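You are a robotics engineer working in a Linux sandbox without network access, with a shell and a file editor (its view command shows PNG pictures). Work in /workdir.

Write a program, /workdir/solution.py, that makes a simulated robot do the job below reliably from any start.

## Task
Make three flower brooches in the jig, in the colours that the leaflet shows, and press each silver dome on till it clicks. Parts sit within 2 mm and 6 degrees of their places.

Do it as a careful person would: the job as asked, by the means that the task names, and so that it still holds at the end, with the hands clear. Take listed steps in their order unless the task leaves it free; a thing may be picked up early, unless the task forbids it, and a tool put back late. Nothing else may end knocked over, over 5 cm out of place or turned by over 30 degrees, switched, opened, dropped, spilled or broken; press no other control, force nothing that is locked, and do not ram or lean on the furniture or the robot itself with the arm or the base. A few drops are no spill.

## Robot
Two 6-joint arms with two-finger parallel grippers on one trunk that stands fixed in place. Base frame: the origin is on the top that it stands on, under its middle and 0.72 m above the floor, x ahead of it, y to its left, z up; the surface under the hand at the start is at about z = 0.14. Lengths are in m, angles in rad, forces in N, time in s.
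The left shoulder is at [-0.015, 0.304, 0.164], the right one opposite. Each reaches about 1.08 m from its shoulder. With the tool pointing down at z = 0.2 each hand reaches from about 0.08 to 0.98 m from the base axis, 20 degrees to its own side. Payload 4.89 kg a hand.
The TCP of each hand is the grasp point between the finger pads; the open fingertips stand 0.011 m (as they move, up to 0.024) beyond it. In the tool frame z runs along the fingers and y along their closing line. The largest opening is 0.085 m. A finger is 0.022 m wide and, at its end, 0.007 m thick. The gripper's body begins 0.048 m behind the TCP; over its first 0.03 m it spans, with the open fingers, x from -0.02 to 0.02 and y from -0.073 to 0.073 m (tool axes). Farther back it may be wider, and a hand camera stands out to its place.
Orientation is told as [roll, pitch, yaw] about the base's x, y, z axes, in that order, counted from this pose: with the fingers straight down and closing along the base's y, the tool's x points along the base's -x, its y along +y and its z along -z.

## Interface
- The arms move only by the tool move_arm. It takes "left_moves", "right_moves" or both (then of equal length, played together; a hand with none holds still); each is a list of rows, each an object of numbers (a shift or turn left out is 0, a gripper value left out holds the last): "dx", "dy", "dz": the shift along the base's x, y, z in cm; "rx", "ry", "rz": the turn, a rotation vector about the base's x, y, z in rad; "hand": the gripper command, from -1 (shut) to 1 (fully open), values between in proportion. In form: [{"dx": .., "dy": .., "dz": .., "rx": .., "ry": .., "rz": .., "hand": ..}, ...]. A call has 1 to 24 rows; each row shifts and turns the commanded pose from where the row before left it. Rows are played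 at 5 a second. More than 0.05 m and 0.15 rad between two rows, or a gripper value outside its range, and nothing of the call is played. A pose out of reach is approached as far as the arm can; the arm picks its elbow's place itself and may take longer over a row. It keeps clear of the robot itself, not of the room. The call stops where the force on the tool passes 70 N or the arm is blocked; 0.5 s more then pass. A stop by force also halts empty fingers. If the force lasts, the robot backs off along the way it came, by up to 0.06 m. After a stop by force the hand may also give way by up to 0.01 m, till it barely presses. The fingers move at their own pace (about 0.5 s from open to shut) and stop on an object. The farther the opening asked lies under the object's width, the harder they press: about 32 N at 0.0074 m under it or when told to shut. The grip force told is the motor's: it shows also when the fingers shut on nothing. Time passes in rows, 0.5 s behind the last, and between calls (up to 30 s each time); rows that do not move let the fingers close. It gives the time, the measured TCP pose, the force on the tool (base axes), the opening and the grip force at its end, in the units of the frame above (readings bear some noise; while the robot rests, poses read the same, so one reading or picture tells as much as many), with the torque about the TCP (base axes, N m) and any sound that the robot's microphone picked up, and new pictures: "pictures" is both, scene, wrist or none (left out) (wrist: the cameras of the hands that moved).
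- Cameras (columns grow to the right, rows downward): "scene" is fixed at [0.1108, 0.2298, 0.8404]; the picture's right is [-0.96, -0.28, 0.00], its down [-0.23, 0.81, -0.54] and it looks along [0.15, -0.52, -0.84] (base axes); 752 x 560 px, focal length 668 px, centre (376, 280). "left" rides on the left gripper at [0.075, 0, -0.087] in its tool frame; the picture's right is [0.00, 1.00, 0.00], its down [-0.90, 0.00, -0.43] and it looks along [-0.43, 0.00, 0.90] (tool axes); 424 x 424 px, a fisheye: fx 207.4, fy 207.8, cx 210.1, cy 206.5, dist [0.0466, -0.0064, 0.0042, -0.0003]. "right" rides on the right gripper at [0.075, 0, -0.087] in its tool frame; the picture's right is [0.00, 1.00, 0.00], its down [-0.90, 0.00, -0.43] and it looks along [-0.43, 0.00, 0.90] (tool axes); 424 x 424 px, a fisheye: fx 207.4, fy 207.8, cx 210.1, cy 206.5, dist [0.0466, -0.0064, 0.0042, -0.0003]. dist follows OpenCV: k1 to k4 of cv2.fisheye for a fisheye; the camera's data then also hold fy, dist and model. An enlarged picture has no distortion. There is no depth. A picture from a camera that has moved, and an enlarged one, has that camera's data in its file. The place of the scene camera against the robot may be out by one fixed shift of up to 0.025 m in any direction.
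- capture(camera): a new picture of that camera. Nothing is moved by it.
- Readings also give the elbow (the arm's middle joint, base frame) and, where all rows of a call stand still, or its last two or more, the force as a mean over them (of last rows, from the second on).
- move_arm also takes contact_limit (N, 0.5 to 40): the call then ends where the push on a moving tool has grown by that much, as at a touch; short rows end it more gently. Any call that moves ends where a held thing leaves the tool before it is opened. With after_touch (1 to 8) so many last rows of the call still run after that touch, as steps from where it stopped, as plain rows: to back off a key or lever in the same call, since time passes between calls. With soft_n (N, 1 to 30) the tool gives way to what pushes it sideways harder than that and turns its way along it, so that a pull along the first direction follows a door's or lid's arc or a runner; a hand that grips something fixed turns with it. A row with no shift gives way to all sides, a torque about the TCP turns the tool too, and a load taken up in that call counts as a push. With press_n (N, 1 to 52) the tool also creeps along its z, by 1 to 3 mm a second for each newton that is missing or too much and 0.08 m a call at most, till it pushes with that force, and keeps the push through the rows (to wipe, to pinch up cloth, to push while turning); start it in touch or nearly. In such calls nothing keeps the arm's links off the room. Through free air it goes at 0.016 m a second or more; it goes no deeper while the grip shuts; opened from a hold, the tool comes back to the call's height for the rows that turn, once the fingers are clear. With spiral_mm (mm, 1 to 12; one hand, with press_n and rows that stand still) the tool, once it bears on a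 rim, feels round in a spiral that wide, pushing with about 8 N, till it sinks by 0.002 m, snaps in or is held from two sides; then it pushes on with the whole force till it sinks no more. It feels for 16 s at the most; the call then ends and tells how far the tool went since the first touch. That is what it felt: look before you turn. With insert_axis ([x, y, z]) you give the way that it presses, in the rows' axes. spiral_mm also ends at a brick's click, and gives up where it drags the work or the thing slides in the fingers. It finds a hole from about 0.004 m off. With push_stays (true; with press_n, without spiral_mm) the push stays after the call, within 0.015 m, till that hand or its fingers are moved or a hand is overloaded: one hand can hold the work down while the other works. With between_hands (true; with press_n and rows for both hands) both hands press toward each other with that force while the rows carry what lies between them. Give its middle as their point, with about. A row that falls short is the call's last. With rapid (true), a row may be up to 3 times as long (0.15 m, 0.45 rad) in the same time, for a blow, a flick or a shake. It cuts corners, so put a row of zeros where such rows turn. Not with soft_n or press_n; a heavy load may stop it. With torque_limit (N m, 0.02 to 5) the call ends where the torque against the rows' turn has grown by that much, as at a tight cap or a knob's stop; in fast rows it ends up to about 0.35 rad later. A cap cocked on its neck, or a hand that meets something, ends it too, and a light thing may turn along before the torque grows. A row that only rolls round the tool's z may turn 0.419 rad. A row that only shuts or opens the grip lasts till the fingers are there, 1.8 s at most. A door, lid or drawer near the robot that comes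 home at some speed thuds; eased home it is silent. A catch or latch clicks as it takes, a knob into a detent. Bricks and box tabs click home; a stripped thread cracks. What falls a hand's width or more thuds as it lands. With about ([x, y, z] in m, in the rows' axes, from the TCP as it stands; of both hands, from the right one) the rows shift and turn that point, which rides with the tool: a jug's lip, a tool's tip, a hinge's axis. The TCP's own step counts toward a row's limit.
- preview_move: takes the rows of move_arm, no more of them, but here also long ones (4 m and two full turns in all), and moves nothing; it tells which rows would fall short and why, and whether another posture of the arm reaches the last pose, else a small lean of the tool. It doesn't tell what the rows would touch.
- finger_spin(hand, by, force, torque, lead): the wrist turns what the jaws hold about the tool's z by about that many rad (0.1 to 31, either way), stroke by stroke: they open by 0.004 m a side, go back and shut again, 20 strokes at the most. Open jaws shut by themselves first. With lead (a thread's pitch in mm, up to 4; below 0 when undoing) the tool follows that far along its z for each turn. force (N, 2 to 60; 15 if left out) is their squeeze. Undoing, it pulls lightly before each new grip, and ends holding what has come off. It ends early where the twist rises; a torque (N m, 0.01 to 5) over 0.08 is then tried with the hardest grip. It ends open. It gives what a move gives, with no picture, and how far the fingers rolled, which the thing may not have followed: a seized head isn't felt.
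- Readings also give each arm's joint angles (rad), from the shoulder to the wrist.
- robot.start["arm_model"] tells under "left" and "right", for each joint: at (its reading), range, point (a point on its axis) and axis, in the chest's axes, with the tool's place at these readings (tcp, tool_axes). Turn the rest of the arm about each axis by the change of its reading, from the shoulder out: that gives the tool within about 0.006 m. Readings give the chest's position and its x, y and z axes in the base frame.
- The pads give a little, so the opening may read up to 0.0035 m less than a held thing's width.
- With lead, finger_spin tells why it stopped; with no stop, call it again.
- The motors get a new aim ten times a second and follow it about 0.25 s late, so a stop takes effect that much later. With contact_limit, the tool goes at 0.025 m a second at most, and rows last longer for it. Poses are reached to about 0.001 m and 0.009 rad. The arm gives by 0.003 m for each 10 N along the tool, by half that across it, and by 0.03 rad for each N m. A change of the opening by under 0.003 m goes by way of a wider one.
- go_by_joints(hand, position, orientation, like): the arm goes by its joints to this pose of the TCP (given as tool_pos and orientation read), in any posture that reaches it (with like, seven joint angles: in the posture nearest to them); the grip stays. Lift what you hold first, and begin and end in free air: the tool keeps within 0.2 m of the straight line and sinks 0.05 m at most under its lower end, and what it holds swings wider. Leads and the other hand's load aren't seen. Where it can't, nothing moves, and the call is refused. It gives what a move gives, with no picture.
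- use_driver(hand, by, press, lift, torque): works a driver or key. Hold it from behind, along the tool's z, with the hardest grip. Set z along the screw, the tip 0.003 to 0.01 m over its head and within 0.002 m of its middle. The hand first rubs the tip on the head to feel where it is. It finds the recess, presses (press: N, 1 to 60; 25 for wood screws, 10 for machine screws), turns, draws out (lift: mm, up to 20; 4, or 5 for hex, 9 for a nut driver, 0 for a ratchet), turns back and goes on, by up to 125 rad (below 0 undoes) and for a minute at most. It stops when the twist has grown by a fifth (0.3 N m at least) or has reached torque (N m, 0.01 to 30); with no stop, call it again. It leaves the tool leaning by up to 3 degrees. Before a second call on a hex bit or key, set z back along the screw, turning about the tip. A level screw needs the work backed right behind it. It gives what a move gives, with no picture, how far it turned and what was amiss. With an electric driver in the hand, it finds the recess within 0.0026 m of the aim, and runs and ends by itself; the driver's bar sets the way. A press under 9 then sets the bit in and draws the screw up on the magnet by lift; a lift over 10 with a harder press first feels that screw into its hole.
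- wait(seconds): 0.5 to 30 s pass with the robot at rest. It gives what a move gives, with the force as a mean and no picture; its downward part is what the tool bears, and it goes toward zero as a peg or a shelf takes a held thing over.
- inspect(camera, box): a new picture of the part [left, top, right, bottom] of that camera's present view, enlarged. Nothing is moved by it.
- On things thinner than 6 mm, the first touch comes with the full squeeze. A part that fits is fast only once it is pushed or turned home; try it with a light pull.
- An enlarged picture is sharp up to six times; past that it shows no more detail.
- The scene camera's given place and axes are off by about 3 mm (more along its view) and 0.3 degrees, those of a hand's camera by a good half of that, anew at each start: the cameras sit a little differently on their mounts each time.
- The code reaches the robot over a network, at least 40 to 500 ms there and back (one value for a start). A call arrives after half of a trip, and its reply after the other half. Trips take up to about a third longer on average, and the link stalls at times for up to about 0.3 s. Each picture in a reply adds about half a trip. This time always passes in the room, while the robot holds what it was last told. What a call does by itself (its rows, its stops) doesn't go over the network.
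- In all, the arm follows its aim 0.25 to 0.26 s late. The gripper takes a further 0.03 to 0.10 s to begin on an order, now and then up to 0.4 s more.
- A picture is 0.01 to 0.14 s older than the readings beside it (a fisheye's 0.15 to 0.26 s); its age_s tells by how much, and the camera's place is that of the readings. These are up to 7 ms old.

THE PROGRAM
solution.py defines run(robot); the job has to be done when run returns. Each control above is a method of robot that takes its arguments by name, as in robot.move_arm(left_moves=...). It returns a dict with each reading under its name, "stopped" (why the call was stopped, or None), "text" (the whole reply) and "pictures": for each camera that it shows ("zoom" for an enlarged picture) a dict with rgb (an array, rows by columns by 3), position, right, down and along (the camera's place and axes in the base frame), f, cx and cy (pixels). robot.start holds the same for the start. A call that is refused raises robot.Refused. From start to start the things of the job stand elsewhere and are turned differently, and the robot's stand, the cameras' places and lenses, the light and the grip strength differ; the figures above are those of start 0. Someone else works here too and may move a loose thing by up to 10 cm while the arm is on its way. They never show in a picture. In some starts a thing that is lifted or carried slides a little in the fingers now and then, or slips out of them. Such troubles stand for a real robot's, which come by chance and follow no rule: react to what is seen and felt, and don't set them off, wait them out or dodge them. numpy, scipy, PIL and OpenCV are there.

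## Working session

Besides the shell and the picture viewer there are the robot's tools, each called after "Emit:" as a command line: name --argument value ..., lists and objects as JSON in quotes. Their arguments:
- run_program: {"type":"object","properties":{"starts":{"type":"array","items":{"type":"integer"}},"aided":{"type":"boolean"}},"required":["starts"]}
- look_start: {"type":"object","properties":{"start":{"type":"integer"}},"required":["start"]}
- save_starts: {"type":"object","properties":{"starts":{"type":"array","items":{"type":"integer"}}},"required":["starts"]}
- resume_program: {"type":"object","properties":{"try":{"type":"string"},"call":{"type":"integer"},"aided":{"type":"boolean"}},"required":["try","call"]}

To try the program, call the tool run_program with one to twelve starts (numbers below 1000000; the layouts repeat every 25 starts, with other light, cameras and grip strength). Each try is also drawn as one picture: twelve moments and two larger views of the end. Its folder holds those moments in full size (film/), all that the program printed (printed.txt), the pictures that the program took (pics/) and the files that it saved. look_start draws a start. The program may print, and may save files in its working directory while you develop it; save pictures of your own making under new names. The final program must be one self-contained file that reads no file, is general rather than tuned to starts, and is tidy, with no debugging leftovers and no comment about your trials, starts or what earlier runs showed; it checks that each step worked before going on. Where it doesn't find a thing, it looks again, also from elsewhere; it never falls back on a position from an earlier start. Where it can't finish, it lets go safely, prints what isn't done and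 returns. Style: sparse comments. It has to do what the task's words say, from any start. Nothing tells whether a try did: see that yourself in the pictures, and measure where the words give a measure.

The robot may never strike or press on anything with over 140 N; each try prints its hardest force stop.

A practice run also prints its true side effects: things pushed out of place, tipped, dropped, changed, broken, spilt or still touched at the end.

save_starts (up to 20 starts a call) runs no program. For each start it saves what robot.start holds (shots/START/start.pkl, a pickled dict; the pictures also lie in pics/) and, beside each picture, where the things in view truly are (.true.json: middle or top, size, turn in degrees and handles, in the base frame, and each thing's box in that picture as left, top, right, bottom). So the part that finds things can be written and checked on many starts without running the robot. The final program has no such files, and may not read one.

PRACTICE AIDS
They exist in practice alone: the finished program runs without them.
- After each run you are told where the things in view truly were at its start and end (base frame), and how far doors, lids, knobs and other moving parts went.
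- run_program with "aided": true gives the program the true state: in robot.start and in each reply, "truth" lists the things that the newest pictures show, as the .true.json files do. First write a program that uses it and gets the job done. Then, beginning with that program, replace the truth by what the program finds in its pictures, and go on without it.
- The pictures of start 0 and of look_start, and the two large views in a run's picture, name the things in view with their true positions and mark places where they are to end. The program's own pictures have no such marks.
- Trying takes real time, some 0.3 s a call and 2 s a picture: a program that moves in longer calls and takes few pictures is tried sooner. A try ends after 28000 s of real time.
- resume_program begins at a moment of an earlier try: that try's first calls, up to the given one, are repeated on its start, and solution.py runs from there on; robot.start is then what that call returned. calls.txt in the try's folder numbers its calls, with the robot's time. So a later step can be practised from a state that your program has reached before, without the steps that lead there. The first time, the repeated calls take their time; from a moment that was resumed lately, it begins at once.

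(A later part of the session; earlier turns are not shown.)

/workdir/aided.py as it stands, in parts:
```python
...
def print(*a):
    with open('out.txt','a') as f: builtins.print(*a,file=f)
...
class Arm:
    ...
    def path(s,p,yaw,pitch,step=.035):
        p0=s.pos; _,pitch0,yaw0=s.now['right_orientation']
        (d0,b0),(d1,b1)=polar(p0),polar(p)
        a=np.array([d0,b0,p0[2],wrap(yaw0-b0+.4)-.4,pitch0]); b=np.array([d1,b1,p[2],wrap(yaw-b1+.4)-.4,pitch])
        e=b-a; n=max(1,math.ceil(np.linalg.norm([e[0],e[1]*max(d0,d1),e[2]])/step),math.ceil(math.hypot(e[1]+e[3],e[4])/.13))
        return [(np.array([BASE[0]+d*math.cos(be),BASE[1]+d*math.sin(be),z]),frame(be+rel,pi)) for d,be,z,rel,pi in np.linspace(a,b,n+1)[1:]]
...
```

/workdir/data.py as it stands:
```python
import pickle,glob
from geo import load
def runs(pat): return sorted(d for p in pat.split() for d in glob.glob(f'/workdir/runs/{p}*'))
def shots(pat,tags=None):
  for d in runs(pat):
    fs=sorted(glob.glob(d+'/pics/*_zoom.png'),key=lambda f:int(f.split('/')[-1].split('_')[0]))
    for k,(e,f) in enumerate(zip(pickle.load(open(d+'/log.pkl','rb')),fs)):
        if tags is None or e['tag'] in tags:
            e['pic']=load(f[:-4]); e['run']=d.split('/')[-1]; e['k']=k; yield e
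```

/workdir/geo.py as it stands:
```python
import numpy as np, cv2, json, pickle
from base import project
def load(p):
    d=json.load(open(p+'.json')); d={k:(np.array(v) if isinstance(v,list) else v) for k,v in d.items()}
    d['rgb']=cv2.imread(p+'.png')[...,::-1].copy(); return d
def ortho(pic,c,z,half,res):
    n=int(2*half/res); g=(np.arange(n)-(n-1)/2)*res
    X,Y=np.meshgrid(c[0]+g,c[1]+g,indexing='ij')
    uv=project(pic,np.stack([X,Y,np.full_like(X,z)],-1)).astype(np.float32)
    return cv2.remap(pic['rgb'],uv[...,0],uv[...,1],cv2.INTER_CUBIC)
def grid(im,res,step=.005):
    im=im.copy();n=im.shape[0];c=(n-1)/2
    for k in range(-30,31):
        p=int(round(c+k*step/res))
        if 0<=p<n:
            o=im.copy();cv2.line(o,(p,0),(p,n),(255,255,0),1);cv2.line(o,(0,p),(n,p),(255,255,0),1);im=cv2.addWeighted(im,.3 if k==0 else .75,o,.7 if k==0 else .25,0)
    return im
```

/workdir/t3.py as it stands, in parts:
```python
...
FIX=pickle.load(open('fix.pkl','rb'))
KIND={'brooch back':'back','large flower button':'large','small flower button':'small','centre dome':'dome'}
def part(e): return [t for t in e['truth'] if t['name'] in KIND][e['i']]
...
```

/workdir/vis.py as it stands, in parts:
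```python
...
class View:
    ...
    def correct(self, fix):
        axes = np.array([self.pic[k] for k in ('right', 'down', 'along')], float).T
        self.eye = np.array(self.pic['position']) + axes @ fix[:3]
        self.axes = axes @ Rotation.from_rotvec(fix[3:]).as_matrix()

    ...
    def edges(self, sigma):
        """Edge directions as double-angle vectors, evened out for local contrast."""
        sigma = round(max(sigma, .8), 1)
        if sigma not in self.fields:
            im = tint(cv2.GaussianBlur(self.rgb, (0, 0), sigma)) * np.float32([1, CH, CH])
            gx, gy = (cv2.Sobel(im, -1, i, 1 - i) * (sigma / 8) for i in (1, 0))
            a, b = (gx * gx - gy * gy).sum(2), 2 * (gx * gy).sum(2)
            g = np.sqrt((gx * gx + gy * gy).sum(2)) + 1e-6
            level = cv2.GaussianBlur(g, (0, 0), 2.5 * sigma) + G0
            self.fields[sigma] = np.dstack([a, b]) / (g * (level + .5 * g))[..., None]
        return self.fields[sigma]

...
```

View /workdir/v/a.png

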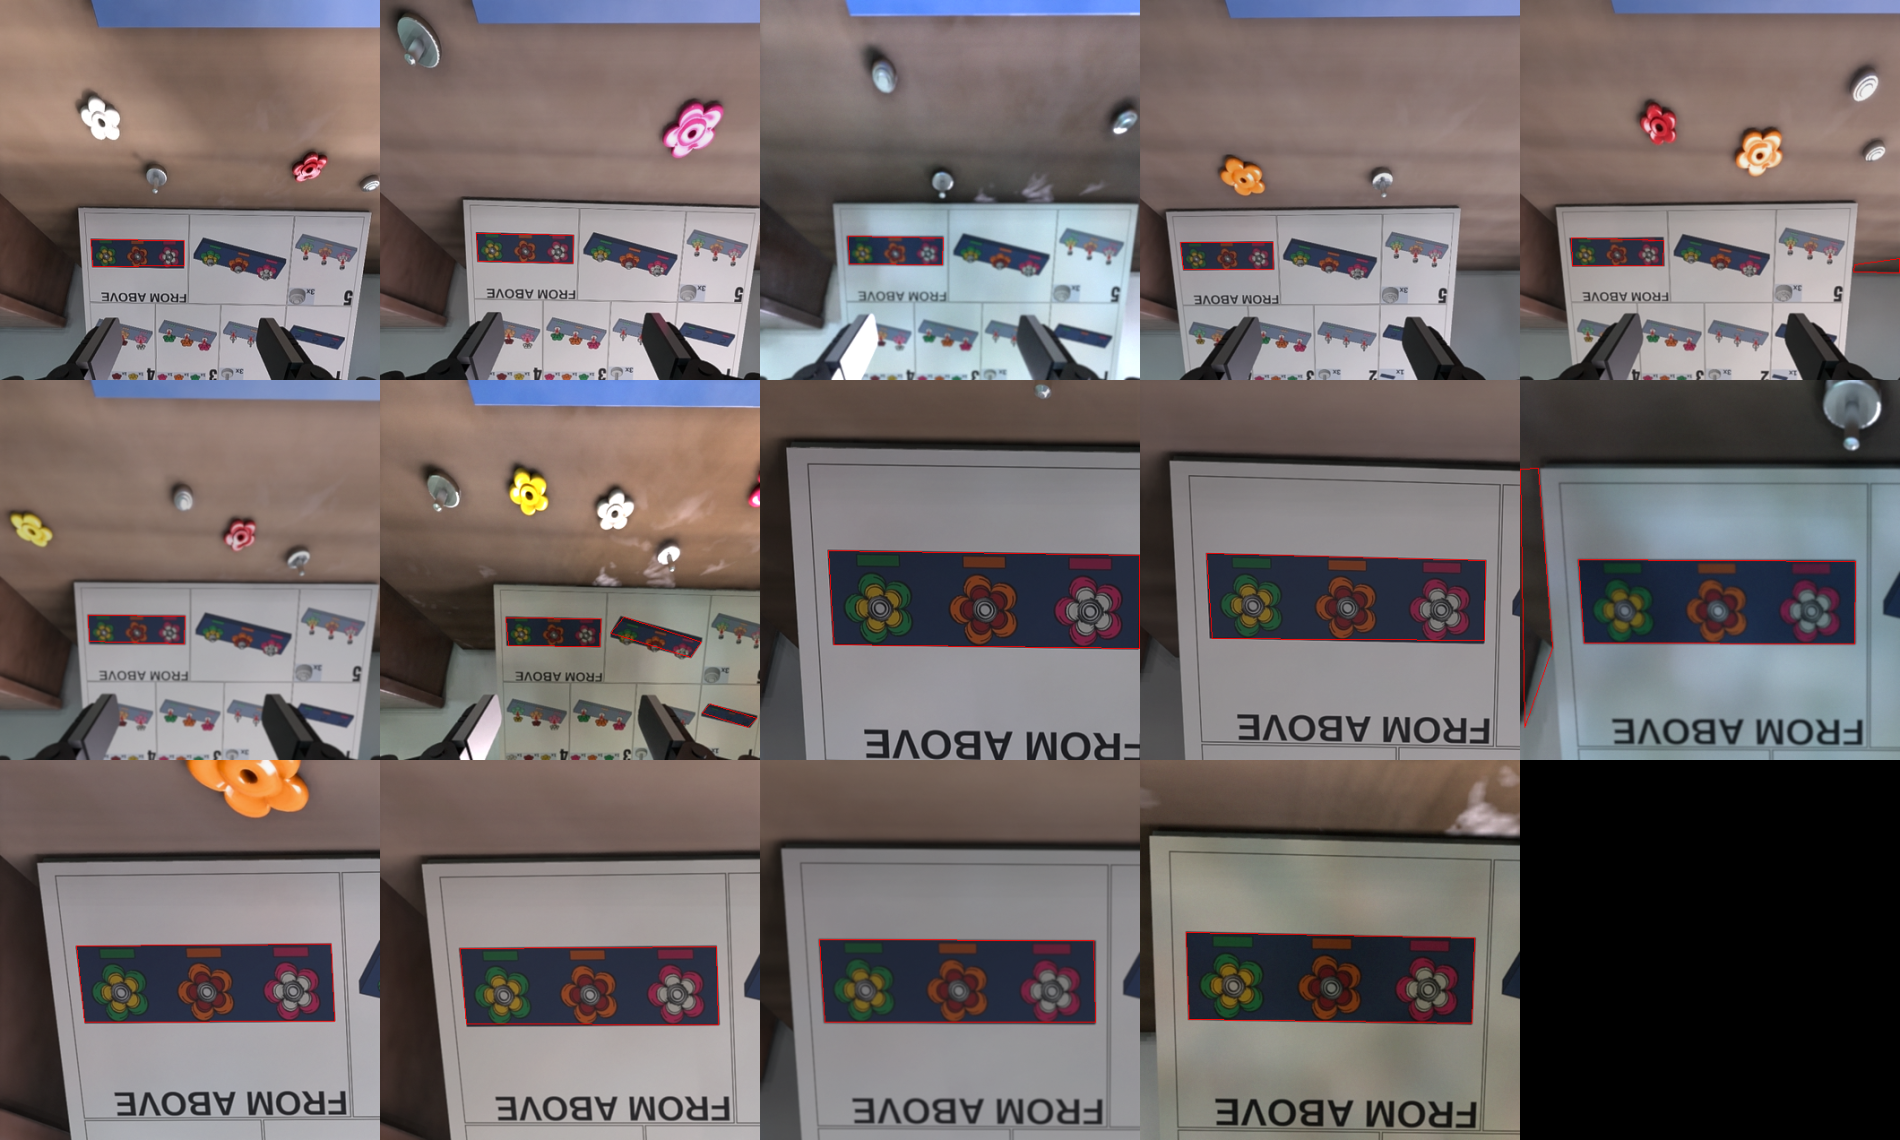

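```bash
mkdir -p /workdir/src && cd /workdir && cat > src/a_vision.py <<'E'
"""Make three flower brooches in the jig, using the right arm and its hand camera."""
import math
from dataclasses import dataclass

import cv2
import numpy as np
from scipy import ndimage
from scipy.optimize import minimize
from scipy.spatial.transform import Rotation

PI = math.pi
FIFTH = 2 * PI / 5
UP = np.array([0., 0., 1.])
LEVEL = np.eye(3)[:2]


@dataclass(frozen=True)
class Kind:
    name: str
    radius: float
    width: float          # between the pads
    tips: float           # fingertips over its underside when gripped
    entry: float          # height of its underside as it meets the pocket or post
    seat: float           # height of its underside in the brooch
    colours: tuple = ()
    petal: tuple = ()     # distance from the middle, radius, height


BACK = Kind('back', .012, .006, .011, .016, .010)
LARGE = Kind('large flower', .0256, .048, .0008, .041, .0185,
             ('pink', 'orange', 'green'), (.01525, .01035, .0046))
SMALL = Kind('small flower', .0179, .033, .0008, .041, .0268,
             ('red', 'yellow', 'white'), (.01065, .0072, .0044))
DOME = Kind('dome', .009, .0175, .0018, .041, .0345)
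KINDS = (BACK, LARGE, SMALL, DOME)
HUES = {'pink': 330, 'orange': 28, 'green': 145, 'red': 357, 'yellow': 50}

JIG_HALF = np.array([.033, .11])
JIG_TOP = .016
POCKETS = np.array([[.007, y, 0] for y in (-.075, 0, .075)])


@dataclass(eq=False)
class Part:
    kind: Kind
    position: np.ndarray  # middle of its underside
    yaw: float            # direction of a petal
    score: float
    colour: str = ''


class Unfinished(Exception):
    pass


def wrap(angle, period=2 * PI):
    return (angle + period / 2) % period - period / 2


def heading(yaw):
    return np.array([math.cos(yaw), math.sin(yaw), 0.])


def turned(points, yaw):
    return points @ Rotation.from_euler('z', yaw).as_matrix().T


def apart(a, b):
    return np.linalg.norm(np.asarray(a)[..., :2] - np.asarray(b)[..., :2], axis=-1)


def lattice(reach, step, axes=LEVEL):
    ticks = np.arange(-round(reach / step), round(reach / step) + 1) * step
    return np.stack(np.meshgrid(ticks, ticks, indexing='ij'), -1) @ axes


# Outlines are arrays of edge samples, each row a point and its tangent.

def arc(radius, z, centre=(0, 0), middle=0., half=PI, count=36):
    a = middle + half * ((2 * np.arange(count) + 1) / count - 1)
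    c, s = np.cos(a), np.sin(a)
    return np.column_stack([centre[0] + radius * c, centre[1] + radius * s, z + 0 * a, -s, c, 0 * a])


def segment(a, b, count):
    a, b = np.array(a, float), np.array(b, float)
    points = a + np.outer(np.arange(count) + .5, b - a) / count
    return np.hstack([points, np.tile((b - a) / math.dist(a, b), (count, 1))])


def rectangle(centre, half, z, step):
    corners = [(*(np.array(centre) + np.multiply(half, s)), z) for s in ((-1, -1), (1, -1), (1, 1), (-1, 1))]
    return np.vstack([segment(a, b, round(math.dist(a, b) / step))
                      for a, b in zip(corners, corners[1:] + corners[:1])])


def placed(outline, position, yaw=0.):
    return np.hstack([turned(outline[:, :3], yaw) + position, turned(outline[:, 3:], yaw)])


def part_outline(kind, eye, yaw):
    """The edges that a part standing at the origin shows to a camera at `eye`."""
    near = math.atan2(eye[1], eye[0])
    if kind is BACK:
        side = .003 * heading(near + PI / 2)
        lean = round(16 * min(1., math.hypot(*eye[:2]) / eye[2]))
        post = [segment(s * side + .011 * UP, s * side + .029 * UP, lean) for s in (-1, 1) if lean]
        return np.vstack([arc(.01195, .0086, count=48), arc(.0016, .0316, count=12), arc(.003, .0298, count=18),
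                          arc(.0119, .0015, middle=near, half=1.2, count=10)] + post)
    if kind is DOME:
        return np.vstack([arc(.0078, .0102, count=44), arc(.0035, .0129, count=20), arc(.0044, .012, count=20),
                          arc(.0059, .0114, middle=near, half=1.8, count=12),
                          arc(.0066, .0104, middle=near, half=1.8, count=12),
                          arc(.0088, .0007, middle=near, half=1.3, count=14)])
    distance, radius, z = kind.petal
    rim = np.vstack([arc(radius, z, distance * heading(a), a, 1.35, 16) for a in yaw + FIFTH * np.arange(5)])
    # The rim is rounded, so its silhouette runs low on the near side and high on the far side.
    out, ray = np.cross(rim[:, 3:], UP), eye - rim[:, :3]
    slope = np.arctan2(-(out * ray).sum(1), ray[:, 2])[:, None]
    rim[:, :3] += .0055 * (out * (np.cos(slope) - 1) + UP * np.sin(slope))
    return rim


def jig_outline():
    tabs = [rectangle((-.0265, y), (.00405, .0151), JIG_TOP, .003) for y in POCKETS[:, 1]]
    rims = [arc(.0126, JIG_TOP, pocket, count=24) for pocket in POCKETS]
    return np.vstack([rectangle((0, 0), (.0333, .11), JIG_TOP, .008)] + tabs + rims)


def tint(rgb):
    """Log brightness and two log colour ratios, the ratios weighted up against shadows."""
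    r, g, b = np.moveaxis(np.log(rgb + 10), -1, 0)
    return np.stack([(r + g + b) / 3, 2 * (r - g), 2 * (g - b)], -1)


def gradients(image):
    return [cv2.Sobel(image, -1, i, 1 - i) / 8 for i in (1, 0)]


def edge_field(rgb, sigma):
    """Edge directions as double-angle vectors, evened out for local contrast."""
    gx, gy = gradients(sigma * tint(cv2.GaussianBlur(rgb, (0, 0), sigma)))
    strength = np.sqrt((gx * gx + gy * gy).sum(2)) + 1e-6
    level = cv2.GaussianBlur(strength, (0, 0), 2.5 * sigma) + strength / 2 + .012
    return np.dstack([(gx * gx - gy * gy).sum(2), 2 * (gx * gy).sum(2)]) / (strength * level)[..., None]


class View:
    """An undistorted picture whose camera pose is corrected by `fix` (shift and turn, camera axes)."""

    def __init__(self, picture, fix=np.zeros(6)):
        self.picture = picture
        self.rgb = np.asarray(picture['rgb'], np.float32)
        self.focal, self.centre = picture['f'], np.array([picture['cx'], picture['cy']])
        self.fields = {}
        self.correct(fix)

    def correct(self, fix):
        axes = np.array([self.picture[name] for name in ('right', 'down', 'along')], float).T
        self.eye = np.array(self.picture['position']) + axes @ fix[:3]
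        self.axes = axes @ Rotation.from_rotvec(fix[3:]).as_matrix()

    def project(self, points):
        local = (points - self.eye) @ self.axes
        return self.centre + self.focal * local[..., :2] / np.maximum(local[..., 2:], 1e-3)

    def rays(self, pixels):
        return np.column_stack([(pixels - self.centre) / self.focal, np.ones(len(pixels))]) @ self.axes.T

    def covers(self, points, margin=2):
        pixels = self.project(points)
        return ((pixels > margin) & (pixels < np.array(self.rgb.shape[1::-1]) - 1 - margin)).all(-1)

    def sample(self, image, points):
        pixels = self.project(points).astype(np.float32)
        return cv2.remap(image, pixels[..., 0], pixels[..., 1], cv2.INTER_LINEAR)

    def support(self, outline, shifts, blur):
        """How well the picture's edges, blurred by `blur` m, bear out an outline at each shift (-1 to 1)."""
        points = outline[:, :3] + shifts.mean(0)
        depth = (points.mean(0) - self.eye) @ self.axes[:, 2]
        sigma = round(2 * float(np.clip(blur * self.focal / depth, 1, 12))) / 2
        if sigma not in self.fields:
            self.fields[sigma] = edge_field(self.rgb, sigma)
        along = self.project(points + 1e-4 * outline[:, 3:]) - self.project(points)
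        angle = 2 * np.arctan2(along[:, 1], along[:, 0])
        field = self.sample(self.fields[sigma], outline[:, :3] + shifts[:, None])
        return -(field[..., 0] * np.cos(angle) + field[..., 1] * np.sin(angle)).mean(1)


def align(view, outline_at, position, reach, yaws, lever, axes=LEVEL):
    """Coarse-to-fine search for the position and yaw at which an outline fits best."""
    for step in (.0008, .0003, .0001):
        shifts = lattice(reach, step, axes).reshape(-1, 3)
        scores = np.array([view.support(outline_at(position, yaw), shifts, step) for yaw in yaws])
        i, j = np.unravel_index(scores.argmax(), scores.shape)
        position, yaw = position + shifts[j], yaws[i]
        reach = min(reach, 1.6 * step)
        yaws = yaw + np.linspace(-1, 1, 7) * 1.6 * step / lever if lever else [yaw]
    return position, yaw, float(scores.max())


def fit_part(view, kind, guess, reach, axes=LEVEL):
    def outline_at(position, yaw):
        return placed(part_outline(kind, view.eye - position, yaw), position)

    yaws, lever = (np.arange(12) * FIFTH / 12, kind.petal[0]) if kind.petal else ([0.], 0)
    part = Part(kind, *align(view, outline_at, guess, reach, yaws, lever, axes))
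    if kind.petal:
        part.colour = petal_colour(view, part)
    return part


def fit_jig(view, guess, yaws, reach):
    outline = jig_outline()
    return align(view, lambda position, yaw: placed(outline, position, yaw), guess, reach, yaws, .06)


def petal_colour(view, part):
    angles = (part.yaw + FIFTH * np.arange(5)[:, None] + np.linspace(-.2, .2, 7)).ravel()
    points = [[part.position + r * part.kind.radius * heading(a) + .006 * UP for a in angles]
              for r in np.linspace(.76, .88, 4)]
    rgb = view.sample(cv2.GaussianBlur(view.rgb, (0, 0), 1), np.array(points)).reshape(-1, 3)
    vivid = np.argsort(np.ptp(rgb, axis=1))[len(rgb) // 2:]
    hue, saturation, _ = cv2.cvtColor(np.median(rgb[vivid], 0)[None, None] / 255, cv2.COLOR_RGB2HSV)[0, 0]
    if saturation < .33 and 'white' in part.kind.colours:
        return 'white'
    return min((c for c in part.kind.colours if c in HUES), key=lambda c: abs(wrap(hue - HUES[c], 360)))


def candidates(view, centre, half):
    """Places in a wide view that look like a part with plain surroundings, best first."""
    step, size = .001, 41
    points = lattice(half, step) + [centre[0], centre[1], .007]
    inside = view.covers(points, 5)
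    field = edge_field(view.sample(view.rgb, points), 1.2) * inside[..., None]
    shapes = [arc(.012, 0, count=90), arc(.008, 0, count=60)]
    shapes += [part_outline(kind, UP, yaw) for kind in (LARGE, SMALL) for yaw in np.arange(9) * FIFTH / 9]
    scores = []
    for shape in shapes:
        kernel = np.zeros((2 * size + 1, 2 * size + 1, 2), np.float32)
        i, j = (np.round(shape[:, :2] / step).astype(int) + size).T
        angle = 2 * np.arctan2(shape[:, 3], shape[:, 4])
        np.add.at(kernel, (i, j), -np.column_stack([np.cos(angle), np.sin(angle)]) / len(shape))
        scores.append(sum(cv2.filter2D(field[..., c], -1, kernel[..., c], borderType=cv2.BORDER_CONSTANT)
                          for c in (0, 1)))
    best = np.max(scores, 0)
    peaks = (best == ndimage.maximum_filter(best, 35)) & (best > .42) & inside
    return (points[peaks] * [1, 1, 0])[np.argsort(-best[peaks])]


def calibrate(views, position, yaw):
    """Fit the hand camera's mounting error and the jig's pose to views from several sides."""
    outline, still = jig_outline(), np.zeros((1, 3))
    scale = np.array([.001, .001, .01] + [.001] * 3 + [.007] * 3)

    def cost(x, blur):
        x = x * scale
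        jig = placed(outline, position + [x[0], x[1], 0], yaw + x[2])
        for view in views:
            view.correct(x[3:])
        return -np.mean([view.support(jig, still, blur)[0] for view in views])

    x = np.zeros(9)
    for blur in (.003, .0014, .0005):
        x = minimize(cost, x, (blur,), 'BFGS', options=dict(eps=.02, gtol=1e-4, maxiter=60)).x
    score, x = -cost(x, blur), x * scale
    return x[3:], position + [x[0], x[1], 0], yaw + x[2], score


def panels(view):
    """Corners of the dark oblongs on paper: the leaflet's drawings of the jig."""
    brightness = tint(cv2.GaussianBlur(view.rgb, (0, 0), 1))[..., 0]
    paper = ndimage.grey_closing(cv2.medianBlur(brightness, 5), int(.17 * view.focal))
    dark = ndimage.binary_opening(paper - brightness > .35, np.ones((int(view.focal / 90) | 1,) * 2))
    found = []
    for contour in cv2.findContours(dark.astype(np.uint8), cv2.RETR_LIST, cv2.CHAIN_APPROX_NONE)[0]:
        hull = cv2.convexHull(contour)
        corners = cv2.approxPolyDP(hull, .025 * cv2.arcLength(hull, True), True)[:, 0].astype(np.float32)
        if len(corners) != 4 or cv2.contourArea(contour) < .8 * cv2.contourArea(hull):
            continue
        sides = np.linalg.norm(corners - np.roll(corners, -1, 0), axis=1)
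        if sides[0] < sides[1]:
            corners, sides = np.roll(corners, 1, 0), np.roll(sides, 1)
        if sides[0] > .15 * view.focal and 2 < sides[::2].sum() / sides[1::2].sum() < 6:
            found.append(corners)
    return found


def read_panel(view, corners):
    """The flowers of a drawing from above, in the jig's frame: a large and a small one for each pocket."""
    size, height, per_metre = (520, 220), 10., 2000
    target = np.array([(-1, -1), (1, -1), (1, 1), (-1, 1)]) * JIG_HALF[::-1] * per_metre + np.divide(size, 2)
    readings = []
    for ordered in (corners, np.roll(corners, 2, 0)):
        warp = cv2.getPerspectiveTransform(ordered, np.float32(target))
        flat = cv2.warpPerspective(view.rgb, warp, size, borderMode=cv2.BORDER_REPLICATE)
        paper = np.median(flat[np.r_[:30, -30:0]], (0, 1))
        sheet = View(dict(rgb=flat * 220 / (paper + 1), position=height * UP, right=(0, 1, 0), down=(1, 0, 0),
                          along=-UP, f=per_metre * height, cx=size[0] / 2, cy=size[1] / 2))
        position, yaw, _ = fit_jig(sheet, np.zeros(3), [0.], .002)
        flowers = [{kind: fit_part(sheet, kind, position + turned(pocket, yaw), .002) for kind in (LARGE, SMALL)}
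                   for pocket in POCKETS]
        for part in (part for pair in flowers for part in pair.values()):
            part.yaw -= yaw
        readings.append((np.mean([part.score for pair in flowers for part in pair.values()]), flowers))
    return max(readings, key=lambda reading: reading[0])
E
cat > t9.py <<'E'
import sys; sys.path.insert(0,'src')
from a_vision import *
from data import *
import pickle,time,itertools
FIX=pickle.load(open('fix.pkl','rb'))
KIND={'brooch back':BACK,'large flower button':LARGE,'small flower button':SMALL,'centre dome':DOME}
def part(e): return [t for t in e['truth'] if t['name'] in KIND][e['i']]
def off(run):
    J=FIX[run][1]; return J-[.327,round(J[1]/.05+.1)*.05-.005,0]
if __name__=='__main__':
  for e in shots('008 010',['leaf2']):
    v=View(e['pic'])
    for q in panels(v):
        s,f=read_panel(v,q); print(e['run'],round(s,2),[(p.colour,round(np.degrees(wrap(p.yaw+PI/2,FIFTH)),1).item(),round(p.score,2)) for d in f for p in d.values()])
  R={k:[] for k in KINDS}; t0=time.time()
  for e in shots('008 010',['hover','setdown']):
    t=part(e); k=KIND[t['name']]; v=View(e['pic'],FIX[e['run']][0]); y=math.radians(t['yaw']); c=np.array([*t['centre'][:2],0])+off(e['run'])-{LARGE:.00115,SMALL:.0008}.get(k,0)*heading(y)
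    if apart(c,e['P'])>.01: continue
    P={q:fit_part(v,q,c+[.003,-.004,0],.012) for q in KINDS}; p=P[k]
    R[k].append([*((p.position-c)[:2]*1e3),np.degrees(wrap(p.yaw-y,FIFTH)) if k.petal else 0]+[P[q].score for q in KINDS])
  print(time.time()-t0)
  np.set_printoptions(suppress=True,precision=2,linewidth=160)
  for k in KINDS:
    r=np.array(R[k]); print(k.name,'\n',np.array([r.mean(0),r.std(0),r.min(0),r.max(0)]))
E
time python t9.py
```

```text
008_start17 0.84 [('green', 0.2, 0.83), ('yellow', 0.2, 0.83), ('orange', -0.4, 0.84), ('red', 0.2, 0.78), ('pink', -0.4, 0.83), ('white', 0.2, 0.9)]
010_start13 0.77 [('green', -0.6, 0.78), ('yellow', -0.9, 0.8), ('orange', -0.6, 0.8), ('red', -0.9, 0.74), ('pink', -0.6, 0.71), ('white', 0.0, 0.77)]
010_start16 0.77 [('green', 0.4, 0.79), ('yellow', -0.2, 0.77), ('orange', -0.2, 0.77), ('red', -0.2, 0.73), ('pink', -0.2, 0.75), ('white', 0.7, 0.79)]
010_start16 0.11 [('orange', -4.2, 0.09), ('white', 33.2, 0.06), ('orange', -16.8, 0.14), ('white', 5.5, 0.09), ('orange', -13.6, 0.14), ('white', -32.2, 0.11)]
010_start18 0.8 [('green', 0.4, 0.78), ('yellow', -0.2, 0.78), ('orange', -0.2, 0.79), ('red', -0.2, 0.75), ('pink', -0.2, 0.8), ('white', -0.2, 0.87)]
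010_start24 0.76 [('green', 0.6, 0.73), ('yellow', 0.9, 0.71), ('orange', 0.6, 0.75), ('red', 0.9, 0.73), ('pink', 0.6, 0.78), ('white', 0.9, 0.85)]
010_start4 0.77 [('green', 0.2, 0.79), ('yellow', 0.2, 0.77), ('orange', -0.4, 0.77), ('red', -0.7, 0.73), ('pink', -0.4, 0.75), ('white', -0.7, 0.8)]
010_start9 0.8 [('green', -0.3, 0.82), ('yellow', 0.3, 0.79), ('orange', -0.3, 0.8), ('red', -0.6, 0.73), ('pink', 0.3, 0.79), ('white', 0.3, 0.87)]
21.20099139213562
back 
 [[-0.03  0.38  0.    0.67  0.19  0.22  0.23]
 [ 0.51  0.51  0.    0.05  0.03  0.02  0.03]
 [-1.   -0.7   0.    0.58  0.15  0.18  0.17]
 [ 0.7   1.7   0.    0.76  0.25  0.26  0.31]]
large flower 
 [[-0.05  0.3  -0.04  0.27  0.78  0.33  0.41]
 [ 0.55  0.49  0.34  0.05  0.02  0.03  0.05]
 [-0.8  -0.9  -0.6   0.18  0.71  0.27  0.26]
 [ 1.2   1.5   0.6   0.4   0.82  0.4   0.48]]
small flower 
 [[ 0.08  0.19  0.1   0.26  0.18  0.81  0.46]
 [ 0.48  0.29  0.3   0.04  0.02  0.05  0.06]
 [-0.6  -0.4  -0.57  0.18  0.14  0.72  0.24]
 [ 1.1   0.7   0.7   0.35  0.22  0.9   0.53]]
dome 
 [[-0.06 -0.16  0.    0.22  0.17  0.21  0.63]
 [ 0.95  1.37  0.    0.03  0.03  0.03  0.15]
 [-3.9  -6.6   0.    0.17  0.13  0.16  0.2 ]
 [ 1.3   1.3   0.    0.29  0.24  0.3   0.76]]
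real	0m24.597s
user	0m22.269s
sys	0m1.870s
```

```bash
cd /workdir && python - <<'E'
s=open('src/a_vision.py').read()
s=s.replace("    for step in (.0008, .0003, .0001):\n","    for step in (.0008, .0003, .0001) if lever else (.0003, .0001):\n")
open('src/a_vision.py','w').write(s)
E
python t9.py | tail -5; cat > t10.py <<'E'
from t9 import *
DOWN=np.diag([-1.,1,-1])
def frame(yaw,pitch=0,roll=0): return Rotation.from_euler('xyz',[roll,pitch,yaw]).as_matrix()@DOWN
for e in shots('008'):
    if 'i' not in e: continue
    t=part(e); k=KIND[t['name']]; v=View(e['pic'],FIX[e['run']][0]); R=frame(*e['ori'][::-1]); y=math.radians(t['yaw'])
    c=np.array(t['centre'])+off(e['run'])-{LARGE:.00115,SMALL:.0008}.get(k,0)*heading(y)-UP*{BACK:.0155,DOME:.0065}.get(k,.004)
    if e['tag']=='hover': p0=fit_part(v,k,c*[1,1,0],.006); continue
    if e['tag']=='grip':
        p=fit_part(v,k,p0.position,.003); held=R.T@(p.position-e['pos']); yw=p.yaw-e['ori'][2]
        print(k.name,'grip',round(p.score,2),((p.position-p0.position)*1e3).round(1),'held',(held*1e3).round(1),p.colour,'p%d'%np.degrees(e['ori'][1]))
    if e['tag'] in('lift','carry','above'):
        g=e['pos']+R@held; p=fit_part(v,k,g,.005,np.array([R[:,1],UP]))
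        print('     ',e['tag'],round(p.score,2),(R.T@(p.position-g)*1e3).round(1),'truth',(R.T@(c-g)*1e3).round(1),round(np.degrees(wrap(p.yaw-e['ori'][2]-yw,FIFTH)),1) if k.petal else '')
    if e['tag'] in('target','done'):
        J,jy=FIX[e['run']][1:]; pos,yaw,s=fit_jig(v,J,[jy],.004); i=np.argmin(apart(J+POCKETS,e['P'])); T=pos+turned(POCKETS[i],yaw)
        out=[]
        for q in KINDS[:KINDS.index(k)+(e['tag']=='done')]:
            p=fit_part(v,q,T+q.seat*UP,.003); out.append((q.name[:5],round(p.score,2),((p.position-T)[:2]*1e3).round(1).tolist(),round(np.degrees(wrap(p.yaw+PI/2,FIFTH)).item(),1) if q.petal else '',p.colour))
        print('     ',e['tag'],'jig',round(s,2),((T-J-turned(POCKETS[i],jy))[:2]*1e3).round(1),out)
E
python t10.py
```

```text
dome 
 [[ 0.09  0.07  0.    0.23  0.17  0.21  0.69]
 [ 0.43  0.43  0.    0.04  0.03  0.03  0.05]
 [-1.1  -0.9   0.    0.16  0.13  0.16  0.56]
 [ 1.1   1.3   0.    0.31  0.24  0.3   0.76]]
back grip 0.2 [ 0.3 -0.2  0. ] held [-19.7  -0.3  31.9]  p29
      lift 0.12 [-2.8 -1.9  4.8] truth [ 0.4 -0.7  0.5] 
      carry 0.16 [-1.3  0.   2.3] truth [ 0.2 -0.4  0.2] 
back grip 0.39 [0.1 0.1 0. ] held [-0.8 -0.8 35.1]  p0
      lift 0.34 [ 0.  -0.   1.1] truth [0.7 0.2 0.2] 
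      target jig 0.29 [0.1 0.2] []
      carry 0.32 [0.  0.3 0.9] truth [ 0.3 -0.1 -0.3] 
      above 0.39 [0.  0.4 0.3] truth [0.2 0.8 0. ] 
      done jig 0.26 [ 0.4 -0. ] [('back', 0.74, [-0.9, 0.4], '', '')]
back grip 0.29 [-0.3  0.3  0. ] held [-17.6   0.5  32.5]  p29
      lift 0.23 [-0.4 -0.1  0.7] truth [-0.  -0.3  0.3] 
      carry 0.21 [-0.4  0.2  0.6] truth [ 0.2 -0.8 -0.1] 
back grip 0.38 [0.4 0.1 0. ] held [ 1.   0.2 34.6]  p0
      lift 0.37 [-0.  -0.3  0.3] truth [ 0.4 -0.6  0.6] 
      target jig 0.27 [0.1 0.5] []
      carry 0.3 [ 0.  -0.1  0.2] truth [ 0.1 -0.4 -0. ] 
      above 0.35 [-0.  -0.9 -0.4] truth [ 0.3 -1.1 -0.2] 
      done jig 0.25 [0.1 0.2] [('back', 0.75, [-0.7, -0.7], '', '')]
back grip 0.41 [0.2 0.  0. ] held [ 0.2 -0.6 35.2]  p0
      lift 0.39 [0.  0.1 0.3] truth [ 0.3 -0.1 -0.1] 
      target jig 0.29 [0.4 0.3] []
      carry 0.34 [ 0.  -0.1 -1.4] truth [-0.1 -0.5 -0.5] 
      above 0.41 [ 0.  -0.   0.2] truth [ 0.6 -0.5  0.4] 
      done jig 0.27 [-0.   0.2] [('back', 0.75, [-0.3, -0.8], '', '')]
large flower grip 0.73 [-0.4  0.6  0. ] held [ 0.6  1.2 22.5] pink p0
      lift 0.78 [ 0.   0.  -0.5] truth [-0.2 -0.3 -0.8] -0.6
      target jig 0.26 [0.3 0.6] [('back', 0.71, [-0.8, -0.3], '', '')]
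      carry 0.69 [-0.  -0.3 -0.7] truth [-0.9 -1.   0.1] 0.7
      above 0.7 [ 0.  -0.7 -1. ] truth [-0.5 -0.7  0.1] 0.7
      done jig 0.22 [-0.   0.1] [('back', 0.44, [-0.9, 0.6], '', ''), ('large', 0.77, [-1.1, 0.6], -0.6, 'pink')]
large flower grip 0.73 [-0.8  0.5  0. ] held [ 1.5  1.5 22.4] orange p0
      lift 0.75 [0.  0.  0.5] truth [ 0.  -0.8 -0.5] 0.4
      target jig 0.25 [0.3 0.4] [('back', 0.69, [-0.8, -0.8], '', '')]
      carry 0.67 [-0.  -0.5  0.3] truth [-0.5 -0.7  0.2] 1.1
      above 0.68 [-0.  -1.   0.2] truth [-0.8 -0.9 -0. ] 1.0
      done jig 0.19 [0.5 0.5] [('back', 0.37, [0.4, 0.0], '', ''), ('large', 0.76, [0.2, 0.2], 0.0, 'orange')]
large flower grip 0.73 [ 0.2 -0.4  0. ] held [ 1.7 -1.3 22.6] green p0
      lift 0.72 [-0.  -0.2  0.6] truth [ 0.4 -0.3 -0.1] 0.3
      target jig 0.23 [0.4 0.3] [('back', 0.69, [-0.2, -0.8], '', '')]
      carry 0.58 [-0.   0.4 -0.6] truth [-1.1  0.2 -0.5] 1.6
      above 0.59 [ 0.  -0.3 -0.8] truth [-0.8 -1.   0.1] 1.4
      done jig 0.22 [ 0.2 -0.1] [('back', 0.4, [-0.5, 0.0], '', ''), ('large', 0.78, [-1.2, 0.3], -0.6, 'green')]
small flower grip 0.65 [-0.2 -0.3  0. ] held [-0.9 -0.  24. ] white p0
      lift 0.66 [ 0.   0.5 -0.2] truth [-0.3  0.6 -0.2] -0.3
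      target jig 0.23 [0.5 0.1] [('back', 0.39, [-1.0, 0.7], '', ''), ('large', 0.77, [-1.3, 0.7], -0.6, 'pink')]
      carry 0.68 [ 0.  -0.3  0.4] truth [-0.1 -0.7  0.5] 0.0
      above 0.66 [0.  0.4 2.4] truth [ 0.3 -0.1  2.6] 0.1
      done jig 0.21 [0.3 0.2] [('back', 0.31, [-0.3, 0.5], '', ''), ('large', 0.78, [-0.4, 0.6], -1.0, 'pink'), ('small', 0.82, [-0.2, 0.4], 0.0, 'white')]
small flower grip 0.64 [0.7 1.3 0. ] held [-0.1 -0.1 23.9] red p0
      lift 0.27 [-0.   3.1  0.8] truth [ 1.  -0.4 60.3] -24.0
small flower grip 0.63 [-0.2  1.8  0. ] held [ 0.1 -0.  24.3] red p0
      lift 0.59 [ 0.   0.3 -0.4] truth [-0.3  0.3 -0.1] 0.9
      target jig 0.2 [0.1 0.7] [('back', 0.33, [0.0, 0.0], '', ''), ('large', 0.76, [0.4, 0.1], 0.0, 'orange')]
      carry 0.63 [0.  0.7 3. ] truth [-0.2  0.3  3.4] 0.7
      above 0.6 [0.  0.1 2.8] truth [0.1 0.2 3.6] 0.7
      done jig 0.19 [0.3 0.8] [('back', 0.34, [0.1, -0.6], '', ''), ('large', 0.75, [0.6, -0.6], 0.0, 'orange'), ('small', 0.7, [0.1, -0.8], 0.0, 'red')]
dome grip 0.6 [ 0.4 -0.3  0. ] held [-0.3 -0.4 25.5]  p0
      lift 0.6 [-0.   0.2  0.3] truth [ 0.  -0.1 -0.3] 
      target jig 0.22 [0.4 0.4] [('back', 0.26, [-0.3, 0.6], '', ''), ('large', 0.76, [-0.4, 0.7], -1.0, 'pink'), ('small', 0.81, [-0.1, 0.4], 0.0, 'white')]
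      carry 0.61 [-0.   0.4 -1.4] truth [-0.6 -0.5 -0.6] 
      above 0.65 [-0.   0.  -0.1] truth [-0.2 -0.9  0.1] 
      done jig 0.2 [0.4 0.4] [('back', 0.1, [1.1, 0.0], '', ''), ('large', 0.77, [0.2, -0.6], -0.4, 'pink'), ('small', 0.79, [0.5, -0.8], 0.9, 'white'), ('dome', 0.7, [0.4, -0.8], '', '')]
dome grip 0.7 [0.2 0.1 0. ] held [-12.7  -0.8  24.7]  p30
      lift 0.68 [ 0.1 -0.2 -0.2] truth [ 0.2 -0.6  0.1] 
      carry 0.69 [-0.9 -0.1  1.6] truth [ 0.3 -0.2 -0. ] 
dome grip 0.65 [ 0.1 -0.4  0. ] held [-0.1 -0.6 25.9]  p0
      lift 0.7 [-0.  -0.3 -0.1] truth [-0.2 -0.6  0.2] 
      target jig 0.19 [-0.   0.7] [('back', 0.31, [0.2, -0.5], '', ''), ('large', 0.76, [0.9, -0.7], 0.6, 'orange'), ('small', 0.72, [0.3, -1.0], 0.0, 'red')]
      carry 0.65 [-0.  -0.2  0.1] truth [ 0.  -0.3  0.2] 
      above 0.66 [ 0.  -0.  -0.2] truth [-0.2 -0.2 -0.2] 
      done jig 0.17 [0.3 0.2] [('back', 0.14, [0.8, -1.0], '', ''), ('large', 0.76, [0.1, -0.1], 0.6, 'orange'), ('small', 0.7, [-0.4, -0.4], 0.0, 'red'), ('dome', 0.68, [-0.2, -0.1], '', '')]
dome grip 0.69 [0.2 0.1 0. ] held [-12.   -0.6  24.9]  p19
      lift 0.66 [-0.   0.2  0.1] truth [ 1.  -0.1 -0.1] 
      carry 0.63 [ 0.2 -0.3 -0.7] truth [ 0.8 -0.9 -1. ] 
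dome grip 0.64 [ 0.  -0.1  0. ] held [ 0.2 -0.6 25.7]  p0
      lift 0.68 [-0.  -0.2 -0.3] truth [-0.4 -0.4 -0.3] 
      target jig 0.24 [0.3 0.2] [('back', 0.43, [-1.1, 0.4], '', ''), ('large', 0.78, [-1.4, 0.2], 0.0, 'green'), ('small', 0.31, [-1.9, 1.1], 0.0, 'yellow')]
      carry 0.65 [-0.  -0.3  0. ] truth [ 0.4 -0.3  0.3] 
      above 0.63 [0.  0.3 0.7] truth [ 0.6  0.2 -0.6] 
      done jig 0.22 [0.4 0.2] [('back', 0.21, [1.1, -1.9], '', ''), ('large', 0.78, [-1.4, -0.2], -1.0, 'green'), ('small', 0.36, [-2.0, 0.5], -0.9, 'yellow'), ('dome', 0.68, [-0.8, -0.2], '', '')]
```

```bash
cd /workdir && python - <<'E'
import pickle,numpy as np
for i in (3,11):
    s=pickle.load(open(f'/workdir/shots/{i}/start.pkl','rb')); m=s['arm_model']['right']
    print(type(m),m.keys() if isinstance(m,dict) else len(m)); print(str(m)[:900])
from data import *
import sys; sys.path.insert(0,'src')
from a_vision import *
for e in shots('008 010',['survey']):
    if e['k'] not in (0,2,5): continue
    v=View(e['pic']); J=[t for t in e['truth'] if 'jig' in t['name']][0]['centre']
    pts=lattice(.025,.002)+[J[0],J[1]-(.08 if e['k']==0 else 0),.016]; m=v.covers(pts)
    if m.sum()>20: t=tint(v.sample(v.rgb,pts))[m]; print(e['run'],e['k'],np.median(t,0).round(2),end=' | ')
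E
```

```text
<class 'dict'> dict_keys(['at', 'range', 'point', 'axis', 'slides', 'tcp', 'tool_axes'])
{'at': [-1.29469, -0.19687, 0.0, 1.91358, 1.71461, 1.57272, -1.29399], 'range': [[-2.96706, 2.96706], [-1.65806, 1.95477], [0.0, 0.0], [0.03491, 2.86234], [-1.15192, 4.76475], [-2.96706, 2.96706], [-3.05433, 3.05433]], 'point': [[0.06, -0.42, 0.0], [0.1928, -0.3824, 0.0], [0.1928, -0.3824, 0.0], [0.0441, -0.3381, 0.4168], [0.1498, -0.7113, 0.3599], [0.272, -0.6766, 0.3599], [0.299, -0.7727, 0.2597]], 'axis': [[0.0, 0.0, 1.0], [0.9621, 0.2726, 0.0], [0.0, 0.0, 0.0], [0.9621, 0.2726, 0.0], [-0.9621, -0.2726, 0.0], [-0.2726, 0.9621, 0.0021], [-0.0024, 0.0015, -1.0]], 'slides': [False, False, False, False, False, False, False], 'tcp': [0.2987, -0.7725, 0.1176], 'tool_axes': [[-1.0, 0.0006, 0.0024], [0.0006, 1.0, 0.0015], [-0.0024, 0.0015, -1.0]]}
<class 'dict'> dict_keys(['at', 'range', 'point', 'axis', 'slides', 'tcp', 'tool_axes'])
{'at': [-1.54357, 0.05707, 0.0, 1.79071, 1.84778, 1.5708, -1.54357], 'range': [[-2.96706, 2.96706], [-1.65806, 1.95477], [0.0, 0.0], [0.03491, 2.86234], [-1.15192, 4.76475], [-2.96706, 2.96706], [-3.05433, 3.05433]], 'point': [[0.06, -0.42, 0.0], [0.1979, -0.4162, 0.0], [0.1979, -0.4162, 0.0], [0.0677, -0.444, 0.4243], [0.0779, -0.821, 0.3172], [0.2049, -0.8175, 0.3172], [0.2076, -0.9175, 0.2171]], 'axis': [[0.0, 0.0, 1.0], [0.9996, 0.0272, 0.0], [0.0, 0.0, 0.0], [0.9996, 0.0272, 0.0], [-0.9996, -0.0272, 0.0], [-0.0272, 0.9996, 0.0001], [0.0, 0.0001, -1.0]], 'slides': [False, False, False, False, False, False, False], 'tcp': [0.2076, -0.9174, 0.0751], 'tool_axes': [[-1.0, 0.0, 0.0], [0.0, 1.0, 0.0001], [0.0, 0.0001, -1.0]]}Traceback (most recent call last):
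  File "<stdin>", line 10, in <module>
IndexError: list index out of range
```

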